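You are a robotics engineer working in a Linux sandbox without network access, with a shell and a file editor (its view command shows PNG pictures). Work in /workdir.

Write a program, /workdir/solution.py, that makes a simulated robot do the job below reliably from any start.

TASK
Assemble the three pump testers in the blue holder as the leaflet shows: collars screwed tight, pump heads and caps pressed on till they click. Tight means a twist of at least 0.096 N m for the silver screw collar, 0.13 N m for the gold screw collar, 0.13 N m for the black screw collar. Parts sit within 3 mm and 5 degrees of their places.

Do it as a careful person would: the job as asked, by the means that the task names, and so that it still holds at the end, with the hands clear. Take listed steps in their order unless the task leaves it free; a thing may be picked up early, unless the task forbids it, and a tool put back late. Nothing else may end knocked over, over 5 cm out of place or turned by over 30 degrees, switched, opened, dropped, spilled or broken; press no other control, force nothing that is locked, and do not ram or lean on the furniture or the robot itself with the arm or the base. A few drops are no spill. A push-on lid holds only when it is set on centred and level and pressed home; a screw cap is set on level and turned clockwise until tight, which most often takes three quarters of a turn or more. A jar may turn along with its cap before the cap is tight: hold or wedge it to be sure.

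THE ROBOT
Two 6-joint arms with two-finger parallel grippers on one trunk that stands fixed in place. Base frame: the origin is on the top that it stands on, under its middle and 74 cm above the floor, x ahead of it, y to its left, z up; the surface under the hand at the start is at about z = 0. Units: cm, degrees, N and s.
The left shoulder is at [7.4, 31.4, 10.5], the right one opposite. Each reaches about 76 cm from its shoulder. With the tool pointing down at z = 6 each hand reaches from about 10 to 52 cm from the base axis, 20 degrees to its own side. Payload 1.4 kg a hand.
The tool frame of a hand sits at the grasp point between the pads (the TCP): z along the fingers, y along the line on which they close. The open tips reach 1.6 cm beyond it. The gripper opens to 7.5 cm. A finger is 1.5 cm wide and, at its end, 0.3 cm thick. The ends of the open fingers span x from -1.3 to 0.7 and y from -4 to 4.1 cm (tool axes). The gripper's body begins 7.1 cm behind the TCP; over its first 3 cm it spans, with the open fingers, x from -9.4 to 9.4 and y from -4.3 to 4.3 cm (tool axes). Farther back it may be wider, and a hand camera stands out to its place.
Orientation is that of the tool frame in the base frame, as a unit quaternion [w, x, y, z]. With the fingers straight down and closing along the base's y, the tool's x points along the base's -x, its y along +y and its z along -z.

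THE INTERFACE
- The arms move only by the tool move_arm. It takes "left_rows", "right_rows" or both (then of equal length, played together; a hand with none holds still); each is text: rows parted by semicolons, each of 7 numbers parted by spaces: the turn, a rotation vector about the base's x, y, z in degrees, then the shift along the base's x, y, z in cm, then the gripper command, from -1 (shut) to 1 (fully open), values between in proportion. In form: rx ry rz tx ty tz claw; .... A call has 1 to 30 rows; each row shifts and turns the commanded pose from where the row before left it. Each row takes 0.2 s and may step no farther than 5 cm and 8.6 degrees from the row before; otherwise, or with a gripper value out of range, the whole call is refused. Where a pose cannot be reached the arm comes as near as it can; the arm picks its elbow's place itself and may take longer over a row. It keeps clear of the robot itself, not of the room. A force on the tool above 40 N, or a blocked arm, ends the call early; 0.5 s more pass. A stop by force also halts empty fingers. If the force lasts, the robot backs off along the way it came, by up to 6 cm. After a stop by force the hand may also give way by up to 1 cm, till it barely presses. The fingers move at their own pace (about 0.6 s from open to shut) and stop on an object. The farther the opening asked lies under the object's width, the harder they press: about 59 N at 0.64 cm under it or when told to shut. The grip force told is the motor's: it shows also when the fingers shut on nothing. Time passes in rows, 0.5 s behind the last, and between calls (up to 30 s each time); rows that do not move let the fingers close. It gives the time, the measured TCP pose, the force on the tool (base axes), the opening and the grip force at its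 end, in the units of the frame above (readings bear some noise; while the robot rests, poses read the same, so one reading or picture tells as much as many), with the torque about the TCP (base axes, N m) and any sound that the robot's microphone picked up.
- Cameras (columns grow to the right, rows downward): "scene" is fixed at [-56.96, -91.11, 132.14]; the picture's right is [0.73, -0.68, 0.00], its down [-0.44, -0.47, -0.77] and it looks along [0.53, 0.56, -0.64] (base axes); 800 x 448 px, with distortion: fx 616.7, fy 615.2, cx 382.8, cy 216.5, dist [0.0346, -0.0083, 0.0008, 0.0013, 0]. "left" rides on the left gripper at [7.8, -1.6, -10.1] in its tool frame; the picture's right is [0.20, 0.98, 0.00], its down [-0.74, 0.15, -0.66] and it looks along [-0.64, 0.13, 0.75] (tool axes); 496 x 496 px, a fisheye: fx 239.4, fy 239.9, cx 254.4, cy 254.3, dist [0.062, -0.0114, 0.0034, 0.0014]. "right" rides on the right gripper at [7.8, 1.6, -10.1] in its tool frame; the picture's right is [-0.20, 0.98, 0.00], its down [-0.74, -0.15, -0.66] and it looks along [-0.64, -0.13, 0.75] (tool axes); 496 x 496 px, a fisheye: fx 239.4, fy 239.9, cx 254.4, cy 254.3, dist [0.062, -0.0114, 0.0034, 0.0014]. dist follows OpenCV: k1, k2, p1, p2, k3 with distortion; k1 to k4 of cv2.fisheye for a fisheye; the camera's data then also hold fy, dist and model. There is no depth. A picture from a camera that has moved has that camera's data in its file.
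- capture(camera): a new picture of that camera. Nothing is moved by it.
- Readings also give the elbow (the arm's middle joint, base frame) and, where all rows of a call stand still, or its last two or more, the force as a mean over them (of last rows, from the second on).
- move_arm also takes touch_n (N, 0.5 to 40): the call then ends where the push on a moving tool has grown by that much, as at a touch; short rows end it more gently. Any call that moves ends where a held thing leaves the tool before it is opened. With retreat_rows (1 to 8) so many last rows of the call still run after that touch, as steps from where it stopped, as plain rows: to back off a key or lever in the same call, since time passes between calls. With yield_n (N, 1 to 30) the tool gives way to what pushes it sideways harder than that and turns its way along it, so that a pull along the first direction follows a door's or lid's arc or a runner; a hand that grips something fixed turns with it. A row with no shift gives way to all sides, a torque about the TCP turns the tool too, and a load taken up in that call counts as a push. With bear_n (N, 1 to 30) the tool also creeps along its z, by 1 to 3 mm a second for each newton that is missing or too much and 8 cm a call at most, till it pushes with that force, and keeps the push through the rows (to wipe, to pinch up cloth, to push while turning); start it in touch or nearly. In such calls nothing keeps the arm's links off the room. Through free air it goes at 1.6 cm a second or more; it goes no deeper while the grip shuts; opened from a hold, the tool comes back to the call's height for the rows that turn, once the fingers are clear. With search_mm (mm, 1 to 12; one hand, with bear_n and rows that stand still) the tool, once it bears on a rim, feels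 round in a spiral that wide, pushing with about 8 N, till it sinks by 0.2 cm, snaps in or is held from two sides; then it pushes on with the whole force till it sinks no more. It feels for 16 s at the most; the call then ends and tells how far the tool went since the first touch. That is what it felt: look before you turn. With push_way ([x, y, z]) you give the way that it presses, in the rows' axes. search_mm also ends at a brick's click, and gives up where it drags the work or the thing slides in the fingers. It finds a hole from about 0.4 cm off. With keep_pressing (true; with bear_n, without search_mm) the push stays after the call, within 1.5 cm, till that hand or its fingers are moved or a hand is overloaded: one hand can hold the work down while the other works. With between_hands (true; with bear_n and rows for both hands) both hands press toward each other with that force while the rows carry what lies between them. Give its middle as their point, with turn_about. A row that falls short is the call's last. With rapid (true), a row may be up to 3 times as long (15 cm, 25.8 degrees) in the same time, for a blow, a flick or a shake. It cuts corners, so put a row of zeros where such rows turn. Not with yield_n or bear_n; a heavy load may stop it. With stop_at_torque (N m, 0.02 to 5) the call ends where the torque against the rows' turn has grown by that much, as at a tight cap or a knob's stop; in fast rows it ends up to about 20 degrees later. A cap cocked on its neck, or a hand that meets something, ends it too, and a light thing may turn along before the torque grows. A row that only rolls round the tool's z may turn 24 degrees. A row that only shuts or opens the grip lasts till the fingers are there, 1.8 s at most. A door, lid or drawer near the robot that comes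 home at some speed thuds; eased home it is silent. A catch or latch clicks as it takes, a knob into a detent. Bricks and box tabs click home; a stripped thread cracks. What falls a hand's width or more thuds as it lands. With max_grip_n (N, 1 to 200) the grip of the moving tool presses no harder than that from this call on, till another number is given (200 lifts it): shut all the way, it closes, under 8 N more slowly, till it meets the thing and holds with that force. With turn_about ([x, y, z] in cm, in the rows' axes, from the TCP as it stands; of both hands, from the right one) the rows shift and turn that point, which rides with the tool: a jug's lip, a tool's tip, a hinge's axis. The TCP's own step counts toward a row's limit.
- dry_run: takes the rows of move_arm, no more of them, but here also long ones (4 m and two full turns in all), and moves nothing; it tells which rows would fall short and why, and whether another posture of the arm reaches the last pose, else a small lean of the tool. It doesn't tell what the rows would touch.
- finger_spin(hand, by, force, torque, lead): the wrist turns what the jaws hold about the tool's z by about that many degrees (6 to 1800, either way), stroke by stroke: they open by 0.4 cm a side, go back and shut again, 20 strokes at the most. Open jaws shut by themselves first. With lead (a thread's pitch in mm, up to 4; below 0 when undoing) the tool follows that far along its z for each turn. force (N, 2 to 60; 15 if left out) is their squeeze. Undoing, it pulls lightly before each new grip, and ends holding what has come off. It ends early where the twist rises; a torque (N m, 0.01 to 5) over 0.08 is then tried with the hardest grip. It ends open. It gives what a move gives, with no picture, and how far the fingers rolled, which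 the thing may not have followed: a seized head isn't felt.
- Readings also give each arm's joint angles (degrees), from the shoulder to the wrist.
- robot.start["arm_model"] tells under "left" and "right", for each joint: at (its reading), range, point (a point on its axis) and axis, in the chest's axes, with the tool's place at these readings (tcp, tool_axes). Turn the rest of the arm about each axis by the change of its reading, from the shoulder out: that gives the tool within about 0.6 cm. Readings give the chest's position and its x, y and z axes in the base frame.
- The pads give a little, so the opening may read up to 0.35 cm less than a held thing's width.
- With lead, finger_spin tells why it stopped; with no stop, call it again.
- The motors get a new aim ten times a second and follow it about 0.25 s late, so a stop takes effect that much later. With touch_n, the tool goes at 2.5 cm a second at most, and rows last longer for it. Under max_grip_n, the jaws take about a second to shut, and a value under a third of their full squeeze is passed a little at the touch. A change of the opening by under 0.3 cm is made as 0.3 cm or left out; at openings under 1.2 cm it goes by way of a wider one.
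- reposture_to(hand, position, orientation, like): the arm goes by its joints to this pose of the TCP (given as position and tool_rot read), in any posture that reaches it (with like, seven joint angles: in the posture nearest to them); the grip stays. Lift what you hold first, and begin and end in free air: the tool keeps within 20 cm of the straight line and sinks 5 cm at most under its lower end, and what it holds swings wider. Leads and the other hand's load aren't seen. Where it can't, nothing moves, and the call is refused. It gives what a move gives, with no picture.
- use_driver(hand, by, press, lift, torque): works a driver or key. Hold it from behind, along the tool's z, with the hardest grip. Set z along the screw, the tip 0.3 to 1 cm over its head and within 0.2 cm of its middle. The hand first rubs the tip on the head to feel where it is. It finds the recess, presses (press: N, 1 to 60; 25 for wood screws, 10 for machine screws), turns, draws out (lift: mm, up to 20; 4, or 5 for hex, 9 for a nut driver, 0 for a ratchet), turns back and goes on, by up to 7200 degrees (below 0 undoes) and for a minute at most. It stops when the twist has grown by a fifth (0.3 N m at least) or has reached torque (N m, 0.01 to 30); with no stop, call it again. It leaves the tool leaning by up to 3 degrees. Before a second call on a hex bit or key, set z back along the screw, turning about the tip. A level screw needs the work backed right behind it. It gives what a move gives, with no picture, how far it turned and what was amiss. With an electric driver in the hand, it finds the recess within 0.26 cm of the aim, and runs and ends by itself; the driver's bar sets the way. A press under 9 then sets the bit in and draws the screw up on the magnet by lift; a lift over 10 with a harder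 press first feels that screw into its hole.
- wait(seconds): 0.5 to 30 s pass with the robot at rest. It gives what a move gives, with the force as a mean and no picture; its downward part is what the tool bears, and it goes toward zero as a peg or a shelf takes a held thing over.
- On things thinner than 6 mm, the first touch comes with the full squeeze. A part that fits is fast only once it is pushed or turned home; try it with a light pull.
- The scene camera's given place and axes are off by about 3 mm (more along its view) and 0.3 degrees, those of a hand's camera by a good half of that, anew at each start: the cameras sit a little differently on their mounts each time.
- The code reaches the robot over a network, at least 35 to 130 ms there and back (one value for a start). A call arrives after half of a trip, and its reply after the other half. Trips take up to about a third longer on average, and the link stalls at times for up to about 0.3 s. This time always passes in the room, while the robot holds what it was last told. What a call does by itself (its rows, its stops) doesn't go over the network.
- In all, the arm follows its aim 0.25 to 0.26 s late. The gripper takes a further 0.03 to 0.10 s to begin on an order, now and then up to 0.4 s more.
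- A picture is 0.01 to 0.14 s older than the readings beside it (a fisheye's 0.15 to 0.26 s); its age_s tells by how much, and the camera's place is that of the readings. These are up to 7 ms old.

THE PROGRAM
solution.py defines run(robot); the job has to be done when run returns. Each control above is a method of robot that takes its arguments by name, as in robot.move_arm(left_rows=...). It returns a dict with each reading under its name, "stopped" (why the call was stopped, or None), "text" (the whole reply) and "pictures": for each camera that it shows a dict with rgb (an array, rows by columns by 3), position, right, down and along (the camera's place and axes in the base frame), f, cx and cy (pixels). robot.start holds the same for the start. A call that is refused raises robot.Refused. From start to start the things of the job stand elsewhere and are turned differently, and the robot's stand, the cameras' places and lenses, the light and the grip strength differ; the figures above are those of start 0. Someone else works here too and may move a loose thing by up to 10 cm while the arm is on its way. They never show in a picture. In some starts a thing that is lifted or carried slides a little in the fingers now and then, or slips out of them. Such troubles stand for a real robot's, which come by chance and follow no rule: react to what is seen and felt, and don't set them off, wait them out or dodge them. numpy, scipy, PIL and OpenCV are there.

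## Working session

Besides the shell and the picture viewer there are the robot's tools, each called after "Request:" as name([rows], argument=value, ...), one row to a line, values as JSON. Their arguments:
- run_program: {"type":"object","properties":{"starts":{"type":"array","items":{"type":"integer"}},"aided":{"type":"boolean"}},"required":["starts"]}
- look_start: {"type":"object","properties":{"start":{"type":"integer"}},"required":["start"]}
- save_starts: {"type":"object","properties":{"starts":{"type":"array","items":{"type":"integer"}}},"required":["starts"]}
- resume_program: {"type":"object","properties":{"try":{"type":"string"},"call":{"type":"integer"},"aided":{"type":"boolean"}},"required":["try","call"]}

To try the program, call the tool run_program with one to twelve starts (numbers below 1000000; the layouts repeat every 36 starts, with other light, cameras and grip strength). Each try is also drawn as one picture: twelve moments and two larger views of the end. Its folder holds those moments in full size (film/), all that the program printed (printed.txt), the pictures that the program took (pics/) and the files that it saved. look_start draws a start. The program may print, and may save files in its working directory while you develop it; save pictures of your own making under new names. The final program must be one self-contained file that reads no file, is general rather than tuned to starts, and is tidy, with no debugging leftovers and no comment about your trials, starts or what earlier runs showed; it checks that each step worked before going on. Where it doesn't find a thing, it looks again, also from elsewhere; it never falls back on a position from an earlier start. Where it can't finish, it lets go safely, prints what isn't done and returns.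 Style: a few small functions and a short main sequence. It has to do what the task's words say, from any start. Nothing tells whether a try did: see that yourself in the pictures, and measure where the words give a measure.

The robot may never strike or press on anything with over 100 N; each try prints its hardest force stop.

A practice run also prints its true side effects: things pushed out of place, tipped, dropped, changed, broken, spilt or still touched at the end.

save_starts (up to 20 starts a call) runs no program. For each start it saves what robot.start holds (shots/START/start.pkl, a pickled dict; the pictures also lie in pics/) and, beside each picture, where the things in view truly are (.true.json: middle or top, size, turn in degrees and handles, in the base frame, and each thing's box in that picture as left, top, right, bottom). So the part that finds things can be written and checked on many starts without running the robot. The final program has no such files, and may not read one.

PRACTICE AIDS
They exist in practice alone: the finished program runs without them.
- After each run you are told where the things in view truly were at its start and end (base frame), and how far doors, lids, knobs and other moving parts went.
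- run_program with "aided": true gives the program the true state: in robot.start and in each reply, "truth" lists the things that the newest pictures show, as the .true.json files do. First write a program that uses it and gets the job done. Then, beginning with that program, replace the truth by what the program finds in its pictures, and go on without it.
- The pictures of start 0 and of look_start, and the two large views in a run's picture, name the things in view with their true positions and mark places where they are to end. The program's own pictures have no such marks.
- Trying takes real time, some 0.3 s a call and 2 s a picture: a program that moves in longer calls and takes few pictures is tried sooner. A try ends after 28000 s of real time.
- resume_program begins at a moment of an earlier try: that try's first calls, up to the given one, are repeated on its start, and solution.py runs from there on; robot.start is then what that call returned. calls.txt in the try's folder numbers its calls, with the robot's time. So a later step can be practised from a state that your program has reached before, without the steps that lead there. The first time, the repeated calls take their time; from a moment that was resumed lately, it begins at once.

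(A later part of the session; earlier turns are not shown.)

```bash
cd /workdir; ls; wc -l src/*; cat build.sh dev_solution.py; cat src/a_base.py
```

```text
__pycache__
a.txt
aid.py
b.txt
build.sh
cal1.py
cell0.pkl
cell19.pkl
cell33.pkl
cell6.pkl
cell8.pkl
cell8r.pkl
cells
core.py
crop.py
db.py
dev.py
dev_solution.py
dv.py
edges.pkl
fake.py
geo.py
hold.py
j1.py
j2.py
j3.py
j4.py
j5.py
kin.py
mkviews.py
mont.py
o1.txt
o2.txt
ov.py
pics
plotl.py
poses.pkl
poses2.pkl
runs
shots
shotsdb.py
solution.py
src
src_old1
src_old2
start0
t1.py
t2.py
t3.py
t4.py
t5.py
t6.py
t7.py
t8.py
t9.py
tr.py
truth.py
u1.py
u10.py
u11.py
u12.py
u13.py
u2.py
u3.py
u4.py
u5.py
u6.py
u7.py
u8.py
u9.py
v
views.pkl
w1.py
w10.pkl
w10.py
w11.py
w12.py
w13.py
w14.py
w15.py
w2.py
w3.py
w4.py
w5.py
w6.py
w7.py
w8.py
w9.py
xp.py
z1.py
z10.py
z2.py
z3.py
z4.py
z5.pkl
z5.py
z6.py
z7.py
z8.py
z9.py
  290 src/a_base.py
  258 src/b_arm.py
  334 src/c_cell.py
  162 src/d_parts.py
  198 src/e_sight.py
  130 src/f_plan.py
  216 src/g_skills.py
  103 src/h_main.py
 1691 total
cd /workdir; cat src/[a-z]_*.py > core.py
import sys;sys.path.insert(0,'/workdir')
import core,tr
run=tr.guard(core.run)
"""Assemble the three pump testers in the blue holder, step by step as the leaflet shows.

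Both arms first calibrate themselves by looking at the holder. The loose parts are found with
the hand cameras, looked at again just before each grasp, and checked after each step.
Units: cm, radians, N. Joint angles follow the right arm's sign convention for both arms.
"""
from dataclasses import dataclass, field
from itertools import combinations, islice, product

import cv2
import numpy as np
from scipy.ndimage import maximum_filter
from scipy.optimize import linear_sum_assignment
from scipy.sparse.csgraph import dijkstra
from scipy.spatial.transform import Rotation

DEG = np.pi / 180
UP = np.array([0.0, 0.0, 1.0])
RANDOM = np.random.default_rng(0)


class Trouble(Exception):
    """A step did not work out."""


# ---------------------------------------------------------------- geometry

def turn(axis, angle):
    """Rotation matrices about the coordinate axis 0, 1 or 2."""
    angle = np.asarray(angle, float)
    i, j = (axis + 1) % 3, (axis + 2) % 3
    R = np.zeros(angle.shape + (3, 3))
    R[..., axis, axis] = 1
    R[..., i, i] = R[..., j, j] = np.cos(angle)
    R[..., j, i], R[..., i, j] = np.sin(angle), -np.sin(angle)
    return R


def exp(vector):
    return Rotation.from_rotvec(vector).as_matrix()


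def log(R):
    return Rotation.from_matrix(R).as_rotvec()


def norm(v):
    return np.linalg.norm(v, axis=-1)


def unit(v):
    return v / np.maximum(norm(v), 1e-12)[..., None]


def vec(*values):
    return np.array(values, float)


def grid(*axes):
    return np.array(list(product(*axes)), float)


def solve(residual, x, sigma, centre=None, robust=None, rounds=4):
    """Gauss-Newton with a Gaussian prior and Cauchy weights; gives x and its information."""
    centre = x if centre is None else centre
    for _ in range(rounds):
        r = residual(x)
        J = np.array([(residual(x + step) - r) * 1e3 for step in np.diag(sigma) * 1e-3]).T
        weight = 1 / (1 + (r / robust) ** 2) if robust else np.ones(len(r))
        H = (J.T * weight) @ J + np.eye(len(x))
        x = x - sigma * np.linalg.solve(H, J.T @ (weight * r) + (x - centre) / sigma)
    return x, H / np.outer(sigma, sigma)


# ---------------------------------------------------------------- kinematics

SIDE = {"left": 1, "right": -1}
DOWN = np.diag([-1.0, 1.0, -1.0])
LOWEST = vec(-140, -80, 12, -85, 22, -118) * DEG
HIGHEST = vec(140, 110, 168, 88, 158, 118) * DEG
UPPER_ARM, FOREARM, WRIST, TOOL = 26.4, vec(24.5, 0, 6), 7.4, vec(4.4, 0, 16.626)


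def links(shoulder, q):
    """Origins and axes of the six links; the last are those of the tool."""
    q1, q2, q3, q4, q5, q6 = np.moveaxis(q, -1, 0)
    R1 = turn(2, q1)
    R2, R3, R4 = (R1 @ turn(1, a) for a in (q2, q2 + q3 - np.pi / 2, q2 + q3 + q4 - np.pi))
    R5 = R4 @ turn(0, np.pi / 2 - q5)
    R6 = R5 @ DOWN @ turn(2, q6)
    steps = [np.broadcast_to(shoulder, R1.shape[:-1]), R1 @ vec(2, 0, 0),
             R2 @ UP * UPPER_ARM, R3 @ FOREARM, -R4 @ UP * WRIST, R6 @ TOOL]
    return np.cumsum(steps, axis=0), [R1, R2, R3, R4, R5, R6]


def forward(shoulder, q):
    P, R = links(shoulder, q)
    return P[5], R[5]


def inverse(shoulder, p, R):
    """Joint angles for tool poses; NaN where the arm is too short."""
    w = p - R @ TOOL - shoulder
    q1 = np.arctan2(w[..., 1], w[..., 0])
    local = turn(2, -q1) @ R
    pitch = np.arctan2(-local[..., 0, 2], -local[..., 2, 2])
    q5 = np.arccos(np.clip(local[..., 1, 2], -1, 1))
    rest = DOWN @ turn(0, q5 - np.pi / 2) @ turn(1, -pitch) @ local
    out = np.hypot(w[..., 0], w[..., 1]) - 2 + WRIST * np.sin(pitch)
    up = w[..., 2] + WRIST * np.cos(pitch)
    a, b = UPPER_ARM, norm(FOREARM)
    with np.errstate(invalid="ignore"):
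        bend = np.arccos((out ** 2 + up ** 2 - a * a - b * b) / (2 * a * b))
    q2 = np.arctan2(out, up) - np.arctan2(b * np.sin(bend), a + b * np.cos(bend))
    q3 = bend + np.arctan2(FOREARM[2], FOREARM[0])
    q6 = np.arctan2(rest[..., 1, 0], rest[..., 0, 0])
    return np.stack([q1, q2, q3, pitch + np.pi - q2 - q3, q5, q6], -1)


def jacobian(q, point=np.zeros(3)):
    """How a point of the tool shifts, and how the tool turns, with each joint."""
    P, R = links(np.zeros(3), q)
    axes = np.array([UP, R[1][:, 1], R[1][:, 1], R[1][:, 1], -R[3][:, 0], R[5][:, 2]])
    return np.vstack([np.cross(axes, P[5] + R[5] @ point - P[[0, 1, 2, 3, 4, 4]]).T, axes.T])


def gravity(q):
    """Rough torques of the arm's weight on its four middle joints (N m)."""
    P, R = links(np.zeros(3), q)
    masses = [(1.5, (P[1] + P[2]) / 2), (1.0, (P[2] + P[3]) / 2), (0.8, P[4] + R[3] @ vec(3, 0, 1)),
              (0.55, P[4] + R[5] @ vec(0.5, 0, 7))]
    axes = [R[0][..., 1]] * 3 + [-R[3][..., 0]]
    moments = [sum(0.098 * m * (at - P[j + 1]) for m, at in masses[j:]) for j in range(4)]
    return np.stack([(np.cross(UP, moment) * axis).sum(-1) for moment, axis in zip(moments, axes)], -1)


def attitude(yaw, tilt):
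    """Tool axes with the fingers closing level, tilted from straight down toward `yaw`."""
    return turn(2, yaw) @ turn(1, -np.asarray(tilt)) @ DOWN


# ---------------------------------------------------------------- collision model

FINGER = np.array([(x, y, z, r) for z, y, r, xs in (
    (1.35, 0.15, 0.27, (-0.35, 0.4)), (0.5, 0.25, 0.45, (-0.9, 0.3)), (-0.6, 0.3, 0.5, (-1.7, -0.7, 0.3)),
    (-2, 0.6, 0.8, (-2.5, -1.3, 0)), (-3.7, 0.9, 1.15, (-3.6, -1.9, -0.2)),
    (-5.7, 1.2, 1.6, (-5.4, -3, -0.5)), (-6.9, 1.2, 1.4, (-8,))) for x in xs])
PALM = np.array([(x, y, -8.4, 2.2) for x in (-7.4, -4.4, -1.2) for y in (-2.6, 0, 2.6)]
                + [(-4.4, 0, z, 3.2) for z in (-12, -15.5)])
BOOM = np.array([(1.5, -0.7, -12.6, 1.2), (5, -1.2, -12.5, 1.2), (8.4, -1.6, -10.8, 1.7), (10.3, -1.6, -12.3, 2.1)])
LIMBS = {1: [(0, 0, z, 4.6) for z in (9, 15, 21, 26.4)], 2: [(x, 0, 6, 4.2) for x in (4, 10, 16, 21)],
         3: [(0, 0, 0, 4.5), (3.5, 0, -2.5, 3.5), (4.5, 0, -7.4, 3.5), (7.3, 0, -7.4, 3.6)]}


def hand_balls(side, opening):
    finger = FINGER + vec(0, opening / 2, 0, 0)
    return np.vstack([BOOM * vec(1, side, 1, 1), finger, finger * vec(1, -1, 1, 1), PALM])


def arm_balls(shoulder, q, hand):
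    """Centres (n, balls, 3) and radii of the balls that cover the limbs and then the hand."""
    P, R = links(shoulder, q)
    sets = [(k, np.array(balls)) for k, balls in LIMBS.items()] + [(5, hand)]
    centres = [P[k][:, None] + balls[:, :3] @ R[k].transpose(0, 2, 1) for k, balls in sets]
    return np.concatenate(centres, 1), np.concatenate([balls[:, 3] for _, balls in sets])


@dataclass
class Solid:
    """A box whose upright edges are rounded by `radius`; with no width it is a cylinder."""
    centre: np.ndarray
    half: np.ndarray
    radius: float = 0.0
    R: np.ndarray = field(default_factory=lambda: np.eye(3))

    def distance(self, points):
        d = np.abs((points - self.centre) @ self.R) - self.half
        flat = np.hypot(np.maximum(d[..., 0], 0), np.maximum(d[..., 1], 0)) - self.radius
        return np.hypot(np.maximum(flat, 0), np.maximum(d[..., 2], 0))

    def moved(self, p, R):
        return Solid(p + R @ self.centre, self.half, self.radius, R @ self.R)


def box(low, high):
    return Solid(np.add(low, high) / 2, np.subtract(high, low) / 2)


def post(x, y, radius, top, foot=0.0):
    return Solid(vec(x, y, (foot + top) / 2), vec(0, 0, (top - foot) / 2), radius)


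def clearance(shoulder, q, hand, solids):
    """How far the arm stays from the solids, the table and itself, at each posture."""
    centres, radii = arm_balls(shoulder, q, hand)
    limbs = sum(map(len, LIMBS.values()))
    free = ((centres[..., 2] - radii) * np.where(radii < 0.5, 5, 1.4)).min(1)
    column = post(*shoulder[:2], 5, 14)
    free = np.minimum(free, (column.distance(centres[:, limbs:]) - radii[limbs:]).min(1))
    between = norm(centres[:, limbs + 2:, None][:, ::2] - centres[:, None, :8])
    free = np.minimum(free, 1 + 2 * (between - radii[limbs + 2::2, None] - radii[:8]).min((1, 2)))
    low, high = centres.min((0, 1)) - 8, centres.max((0, 1)) + 8
    for solid in solids:
        if norm(solid.centre - np.clip(solid.centre, low, high)) < norm(solid.half) + solid.radius:
            free = np.minimum(free, (solid.distance(centres) - radii).min(1))
    return free


ROBOT_SOLIDS = [post(0, 0, 5.3, 11), Solid(vec(-7.5, 0, 33), vec(0, 0, 25), 4, turn(1, -0.32)),
                box((2.4, 20, 0), (9.6, 40, 0.5)), box((2.4, -40, 0), (9.6, -20, 0.5))]


# ---------------------------------------------------------------- cameras

class View:
    """A hand camera's picture with its fisheye lens and the pose (R, t) from which it was taken."""

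    def __init__(self, picture):
        self.rgb = np.asarray(picture["rgb"], np.float32)
        self.R = np.array([picture[key] for key in ("right", "down", "along")]).T
        self.t = np.array(picture["position"], float)
        self.focal, self.middle = vec(picture["f"], picture["fy"]), vec(picture["cx"], picture["cy"])
        self.bend, self.field, self.wood = [*picture["dist"][3::-1], 1], None, None

    def lens(self, X):
        """Pixels of points in the camera's own frame."""
        r = np.hypot(X[..., 0], X[..., 1]) + 1e-9
        angle = np.arctan2(r, X[..., 2])
        return X[..., :2] * (angle * np.polyval(self.bend, angle * angle) / r)[..., None] * self.focal + self.middle

    def project(self, points):
        return self.lens((points - self.t) @ self.R)

    def rays(self, pixels):
        """Directions of pixels in the camera's own frame."""
        flat = (pixels - self.middle) / self.focal
        angle = bent = norm(flat)
        for _ in range(10):
            angle = bent / np.polyval(self.bend, angle * angle)
        return np.concatenate([unit(flat) * np.sin(angle)[..., None], np.cos(angle)[..., None]], -1)


def sample(image, pixels):
    """Values of an image at pixels of any shape; zero outside."""
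    flat = pixels.reshape(-1, 2).astype(np.float32)
    padded = np.resize(flat, (len(flat) // 1024 + 1, 1024, 2))
    values = cv2.remap(image, padded, None, cv2.INTER_LINEAR)
    return values.reshape(-1, *image.shape[2:])[:len(flat)].reshape(*pixels.shape[:-1], *image.shape[2:])


def blueness(rgb):
    return (rgb[..., 2] - rgb[..., 0]) / (rgb[..., 2] + rgb[..., 0] + 12)


def outline(corners, counts, inward=1):
    """Edge marks round a flat polygon: rows of (point, direction along, direction to the inside)."""
    corners = np.array(corners, float)
    normal = unit(np.cross(corners[1] - corners[0], corners[2] - corners[1]))
    marks = []
    for a, b, n in zip(corners, np.roll(corners, -1, 0), counts):
        along = unit(b - a)
        marks += [(a + (b - a) * (i + 1) / (n + 1), along, inward * np.cross(normal, along)) for i in range(n)]
    return np.array(marks)


def rectangle(x0, x1, y0, y1, z):
    return [(x0, y0, z), (x1, y0, z), (x1, y1, z), (x0, y1, z)]


def edge_normals(view, marks):
    """Pixels of edge marks (in the camera's frame) and the image normals that point inside."""
    at = view.lens(marks[:, 0])
    along, inside = (view.lens(marks[:, 0] + 0.01 * marks[:, i]) - at for i in (1, 2))
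    normal = unit(along[:, ::-1] * vec(-1, 1))
    return at, normal * np.where((normal * inside).sum(1) < 0, -1, 1)[:, None]


def profiles(image, at, normal, reach):
    """Image values along the normals, in quarter pixels from -reach - 2 to reach + 2."""
    steps = np.arange(-reach - 2, reach + 2.01, 0.25)
    line = at[:, None] + steps[:, None] * normal[:, None]
    return np.mean([sample(image, line + k * (normal[:, ::-1] * vec(-1, 1))[:, None]) for k in (-0.8, 0, 0.8)], 0)


def steepest(strength, reach):
    """Place (pixels along the normal) and height of the peak of each row of edge strengths."""
    k = np.clip(strength.argmax(1), 1, strength.shape[1] - 2)
    a, b, c = (strength[np.arange(len(k)), k + i] for i in (-1, 0, 1))
    offset = (k + np.clip(0.5 * (a - c) / (a - 2 * b + c - 1e-6), -1, 1)) / 4 - reach
    return offset, np.where(np.abs(offset) < reach - 0.3, b, 0)
```

```bash
cd /workdir; cat src/b_arm.py
```

```text
# ---------------------------------------------------------------- one arm

# A calibration holds the joints' zero and scale errors, their sag per N m, the turn and the
# shift of the camera on its mount, and the shift of the shoulder.
CALIBRATION_MEAN = np.r_[np.zeros(12), vec(0.05, 0.2, 0.2, 0.6) * DEG, np.zeros(9)]
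CALIBRATION_SIGMA = np.r_[[2.5 * DEG] * 6, 0.002, 0.008, [0.004] * 3, 0.002, vec(0.05, 0.15, 0.3, 0.4) * DEG,
                          [0.2 * DEG] * 3, [0.16] * 3, 0.8, 0.4, 0.5]
FULL_OPENING = 7.5
GRIP = vec(0, 0, 0.9)  # the point between the fingertips that holds a part
STIFFNESS = vec(80, 80, 80, 10, 10, 10)  # N m per radian
LEVERS = vec(36, 34, 30, 20, 20, 13)  # about how many cm the hand moves per radian
FRICTION = vec(0.35, 0.45, 0.58, 0.6, 0.35, 0.42) * DEG  # how far friction keeps a joint from its aim


class Arm:
    """Moves one arm through true tool poses, which its calibration links to the motors' angles."""

    def __init__(self, robot, name):
        self.robot, self.name, self.side = robot, name, SIDE[name]
        self.nominal, self.calibration = vec(6, 30 * self.side, 10.5), CALIBRATION_MEAN.copy()
        self.opening, self.part, self.held, self.held_width = FULL_OPENING, None, None, 0.0
        self.bias, self.friction, self.doubt = np.zeros(6), FRICTION.copy(), np.ones(6)
        self.read(robot.start)
        self.aim = self.motors.copy()
        p, R = forward(self.nominal, self.motors)
        lens = View(robot.start["pictures"][name])
        self.mount = R.T @ (lens.t - p), R.T @ lens.R

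    def read(self, reply):
        """Takes a reply's readings; the tool's pose refines the coarsely rounded joint angles."""
        self.reply, self.width = reply, reply[self.name + "_width"]
        self.force = np.array(reply[self.name + "_contact_force"])
        self.moment = np.array(reply[self.name + "_moment"])
        q = np.delete(reply[self.name + "_joint angles"], 2) * DEG
        if self.side > 0:
            q = q * vec(-1, 1, 1, 1, -1, -1) + vec(0, 0, 0, 0, np.pi, 0)
        J = jacobian(q)[:3]
        miss = reply[self.name + "_position"] - forward(self.nominal, q)[0]
        self.motors = q + J.T @ np.linalg.solve(J @ J.T + 400 * np.eye(3), miss)

    @property
    def shoulder(self):
        return self.nominal + self.calibration[22:]

    @staticmethod
    def error(q, calibration):
        sag = gravity(q) * calibration[12:16]
        return calibration[:6] + (q - (LOWEST + HIGHEST) / 2) * calibration[6:12] + sag @ np.eye(6)[1:5]

    def joints(self):
        return self.motors + self.error(self.motors, self.calibration)

    def pose(self):
        return forward(self.shoulder, self.joints())

    def to_motors(self, q):
        return q - self.error(q - self.error(q, self.calibration), self.calibration)

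    def camera_mount(self, calibration=None):
        calibration = self.calibration if calibration is None else calibration
        return self.mount[0] + calibration[19:22], self.mount[1] @ exp(calibration[16:19])

    def camera(self, motors, calibration):
        p, R = forward(self.nominal + calibration[22:], motors + self.error(motors, calibration))
        t, M = self.camera_mount(calibration)
        return R @ M, p + R @ t

    def look(self):
        self.read(self.robot.wait(seconds=0.5))
        view = View(self.robot.capture(camera=self.name)["pictures"][self.name])
        view.arm, view.motors, view.width, view.edges = self, self.motors, self.width, []
        view.R, view.t = self.camera(self.motors, self.calibration)
        return view

    def hold(self, part):
        """Notes how a part sits in the fingers now; `held` is a copy of it in the tool's frame."""
        p, R = self.pose()
        self.part, self.held, self.held_width = part, part.placed(-p @ R, R.T), self.width

    @property
    def tip(self):
        return self.held.p if self.part else GRIP

    def hand(self):
        return np.vstack([hand_balls(self.side, max(self.opening, self.width))] + ([self.held.balls()] if self.part else []))

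    def room(self, p, R, hand, solids):
        """Clearance at tool poses; negative where they are out of reach."""
        q = inverse(self.shoulder, p, R)
        slack = self.slack(q)
        free = np.full(len(q), -1.0)
        if (slack > 0).any():
            free[slack > 0] = clearance(self.shoulder, q[slack > 0], hand, solids)
        return free

    def slack(self, q):
        """How far postures stay from the joints' ends and from the stretched elbow (radians)."""
        motors = self.to_motors(q)
        slack = np.minimum(motors - LOWEST, HIGHEST - motors).min(-1)
        return np.nan_to_num(np.minimum(slack, motors[..., 2] - 32 * DEG), nan=-1) - 1.5 * DEG

    def send(self, aims, **options):
        """Plays motor aims as rows; tells whether the arm was stopped."""
        p, R = forward(self.nominal, np.vstack([self.aim, aims]))
        steps = np.c_[log(R[1:] @ R[:-1].transpose(0, 2, 1)) / DEG, np.diff(p, axis=0)]
        claw = np.clip(2 * self.opening / FULL_OPENING - 1, -1, 1)
        rows = [" ".join(f"{v:.4f}" for v in (*step, claw)) for step in steps]
        for i in range(0, len(rows), 30):
            self.read(self.robot.move_arm(**{self.name + "_rows": ";".join(rows[i:i + 30])}, **options))
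            if stopped := bool(self.reply["stopped"] or "out of reach" in self.reply["text"]):
                break
        self.aim = np.array(self.motors if stopped else aims[-1])
        if part := self.part:
            part.go(self.held.placed(*self.pose()))
            if self.width < self.held_width - 0.4:
                self.part = None
                raise part.lost("slipped out of the fingers", fell=True)
        return stopped

    def play(self, aims, pace=3.5, rest=1, **options):
        """Runs through motor aims in rows no longer than `pace` cm, then rests."""
        path = np.vstack([self.aim, aims])
        p, R = forward(self.shoulder, path)
        turns = norm(log(R[1:] @ R[:-1].transpose(0, 2, 1))) / DEG
        effort = np.maximum(norm(np.diff(p, axis=0)) / pace, turns / min(7.5, 3 * pace))
        along = np.r_[0, np.cumsum(effort + 1e-9)]
        marks = np.linspace(0, along[-1], int(np.ceil(along[-1])) + 1)[1:]
        rows = np.array([np.interp(marks, along, joint) for joint in path.T]).T
        return self.send(np.vstack([rows] + [path[-1]] * rest), **options)

    def swing(self, q):
        """Goes to motor angles by a straight line in the joints."""
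        return self.play(np.linspace(self.aim, q, 40)[1:])

    def leading(self, goal):
        """Motor aims that lie beyond the goals by as much as friction holds each joint back."""
        move = goal - self.motors
        way = np.sign(move) * (np.abs(move) > 0.025 * DEG)
        return goal + self.bias + way * self.friction, way

    def bearing(self, q, force):
        """How far the aims have to lie off for the tip to press down."""
        return -force / 100 * jacobian(q, self.tip)[2] / STIFFNESS

    def line(self, p, R, pace=1.5, force=0.0, **options):
        """Moves the tool straight to a true pose, pressing down with a force."""
        p0, R0 = self.pose()
        s = np.linspace(0, 1, 13)[:, None]
        q = self.to_motors(inverse(self.shoulder, p0 + s * (p - p0), exp(s * log(R @ R0.T)) @ R0))
        if np.isnan(q).any():
            raise Trouble("a straight move leaves the arm's reach")
        aims = q + self.leading(q[-1])[0] - q[-1] + [self.bearing(posture, force) for posture in q]
        self.doubt[:] = np.minimum(self.doubt + norm(p - p0) / 8, 1)
        return self.play(np.clip(aims, LOWEST, HIGHEST), pace, **options)

    def orbit(self, axis, p, R, start, end, force=0.0, **options):
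        """Takes the tool, from a pose turned by `start`, round an upright axis through a point."""
        T = turn(2, np.linspace(start, end, int(abs(end - start) / (3 * DEG)) + 3))
        q = self.to_motors(inverse(self.shoulder, axis + T @ (p - axis), T @ R))
        lead = np.tanh(np.gradient(q, axis=0) / abs(end - start) * len(q) * 60) * self.friction
        aims = q + self.bias + lead + [self.bearing(posture, force) for posture in q]
        return self.play(np.clip(aims, LOWEST, HIGHEST), 2.5, 0, **options)

    def shift(self, offset, pace=1.5, **options):
        p, R = self.pose()
        return self.line(p + offset, R, pace, **options)

    def miss(self, p, R):
        """The shift of the tip and the turn that are lacking to a pose of the tool."""
        p0, R0 = self.pose()
        return np.r_[p + R @ self.tip - p0 - R0 @ self.tip, log(R @ R0.T)]

    def step(self, p, R, free=True):
        """A short, exact move of the tip; in free air it learns the joints' friction."""
        J, miss, before = jacobian(self.joints(), self.tip), self.miss(p, R), self.motors
        move = np.linalg.solve(J, miss)
        move[3:] *= np.abs(move[3:]) > 0.25 * DEG
        move[:3] = np.linalg.solve(J[:3, :3], miss[:3] - J[:3, 3:] @ move[3:])
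        aim, way = self.leading(before + move)
        self.play([np.clip(aim, LOWEST, HIGHEST)], pace=0.7, rest=0)
        if free:
            surprise = (self.aim - self.motors - self.bias - way * self.friction) * (way != 0)
            share = 0.35 + 0.65 * self.doubt
            self.bias += share * surprise
            self.friction = np.clip(self.friction + (1 - share) * way * surprise, 0.3 * FRICTION, 2.5 * FRICTION)
            self.doubt *= (self.motors - before) * way < 0.04 * DEG
        return self.miss(p, R)[:3]

    def settle(self, p, R, within=0.05, tries=5):
        """In free air, brings the tip onto its place against the joints' friction."""
        for _ in range(tries):
            miss = self.miss(p, R)
            if norm(miss[:3]) < within and norm(miss[3:]) < 0.6 * DEG:
                break
            self.step(p, R)

    def grip(self, opening, force=None):
        """Sets the opening; shutting is done with a limit on the force."""
        self.opening, self.part = opening, None if opening else self.part
        self.send([self.aim] * (4 if force else 2), **({"max_grip_n": force} if force else {}))

    def waypoints(self, ends):
        """Postures above two postures and, at random, above the way between them."""
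        share = np.r_[[0, 1] * 3, RANDOM.uniform(0, 1, 400)][:, None]
        p, R = forward(self.shoulder, ends[0] + share * (ends[1] - ends[0]))
        p[:6, 2] += (3, 3, 6, 6, 10, 10)
        p[6:] += np.c_[RANDOM.normal(0, 7, (400, 2)), RANDOM.uniform(0, 1, 400) * np.maximum(32 - p[6:, 2], 3)]
        R[6:] = turn(2, RANDOM.normal(0, 0.4, 400)) @ R[6:]
        q = inverse(self.shoulder, p, R)
        q = q[np.isfinite(q).all(1)]
        return np.clip(q, LOWEST + 8 * DEG, HIGHEST - 8 * DEG)

    def route(self, goal, solids, margin):
        """True postures along a free way to a posture, from a lazily checked road map; or None."""
        ends, hand = np.array([self.joints(), goal]), self.hand()
        at_ends = clearance(self.shoulder, ends, hand, solids)

        def free(q):
            need = [np.maximum(room - 0.3 + 0.25 * norm((q - end) * LEVERS), min(room - 0.05, 0)) for end, room in zip(ends, at_ends)]
            return (upright(q) > lowest) & (clearance(self.shoulder, q, hand, solids) >= np.minimum(np.minimum(*need), margin))

        def upright(q):
            full = self.part and self.part.kind == "bottle"
            return forward(self.shoulder, q)[1][:, 2] @ self.held.R[:, 2] if full else np.ones(len(q))

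        lowest = upright(ends).min() - 0.1
        nodes = self.waypoints(ends)
        nodes = np.vstack([ends, nodes[free(nodes)][:80]])
        length, legs = norm((nodes[:, None] - nodes) * LEVERS), {}
        for _ in range(300):
            before = dijkstra(length + 4 * (length > 0), indices=1, return_predecessors=True)[1]
            if before[0] < 0:
                return None
            way = [0]
            while way[-1] != 1:
                way.append(before[way[-1]])
            for i, j in zip(way, way[1:]):
                if (i, j) not in legs:
                    steps = np.linspace(nodes[i], nodes[j], int(length[i, j] / 1.2) + 3)[1:]
                    if not free(steps[:-1]).all():
                        length[i, j] = length[j, i] = 0
                        break
                    legs[i, j] = steps
            else:
                return np.vstack([legs[leg] for leg in zip(way, way[1:])])
        return None

    def travel(self, p, R, solids):
        for margin in (2.2, 1.3, 0.7):
            path = self.route(inverse(self.shoulder, p, R), solids, margin)
            if path is not None:
                self.doubt[:] = 1
                if self.play(np.clip(self.to_motors(path) + self.bias, LOWEST, HIGHEST), 3.5 if margin > 2 else 2):
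                    raise Trouble(f"the {self.name} arm was stopped on its way: {self.reply['stopped']}")
                return
        raise Trouble(f"no free way for the {self.name} arm")
```

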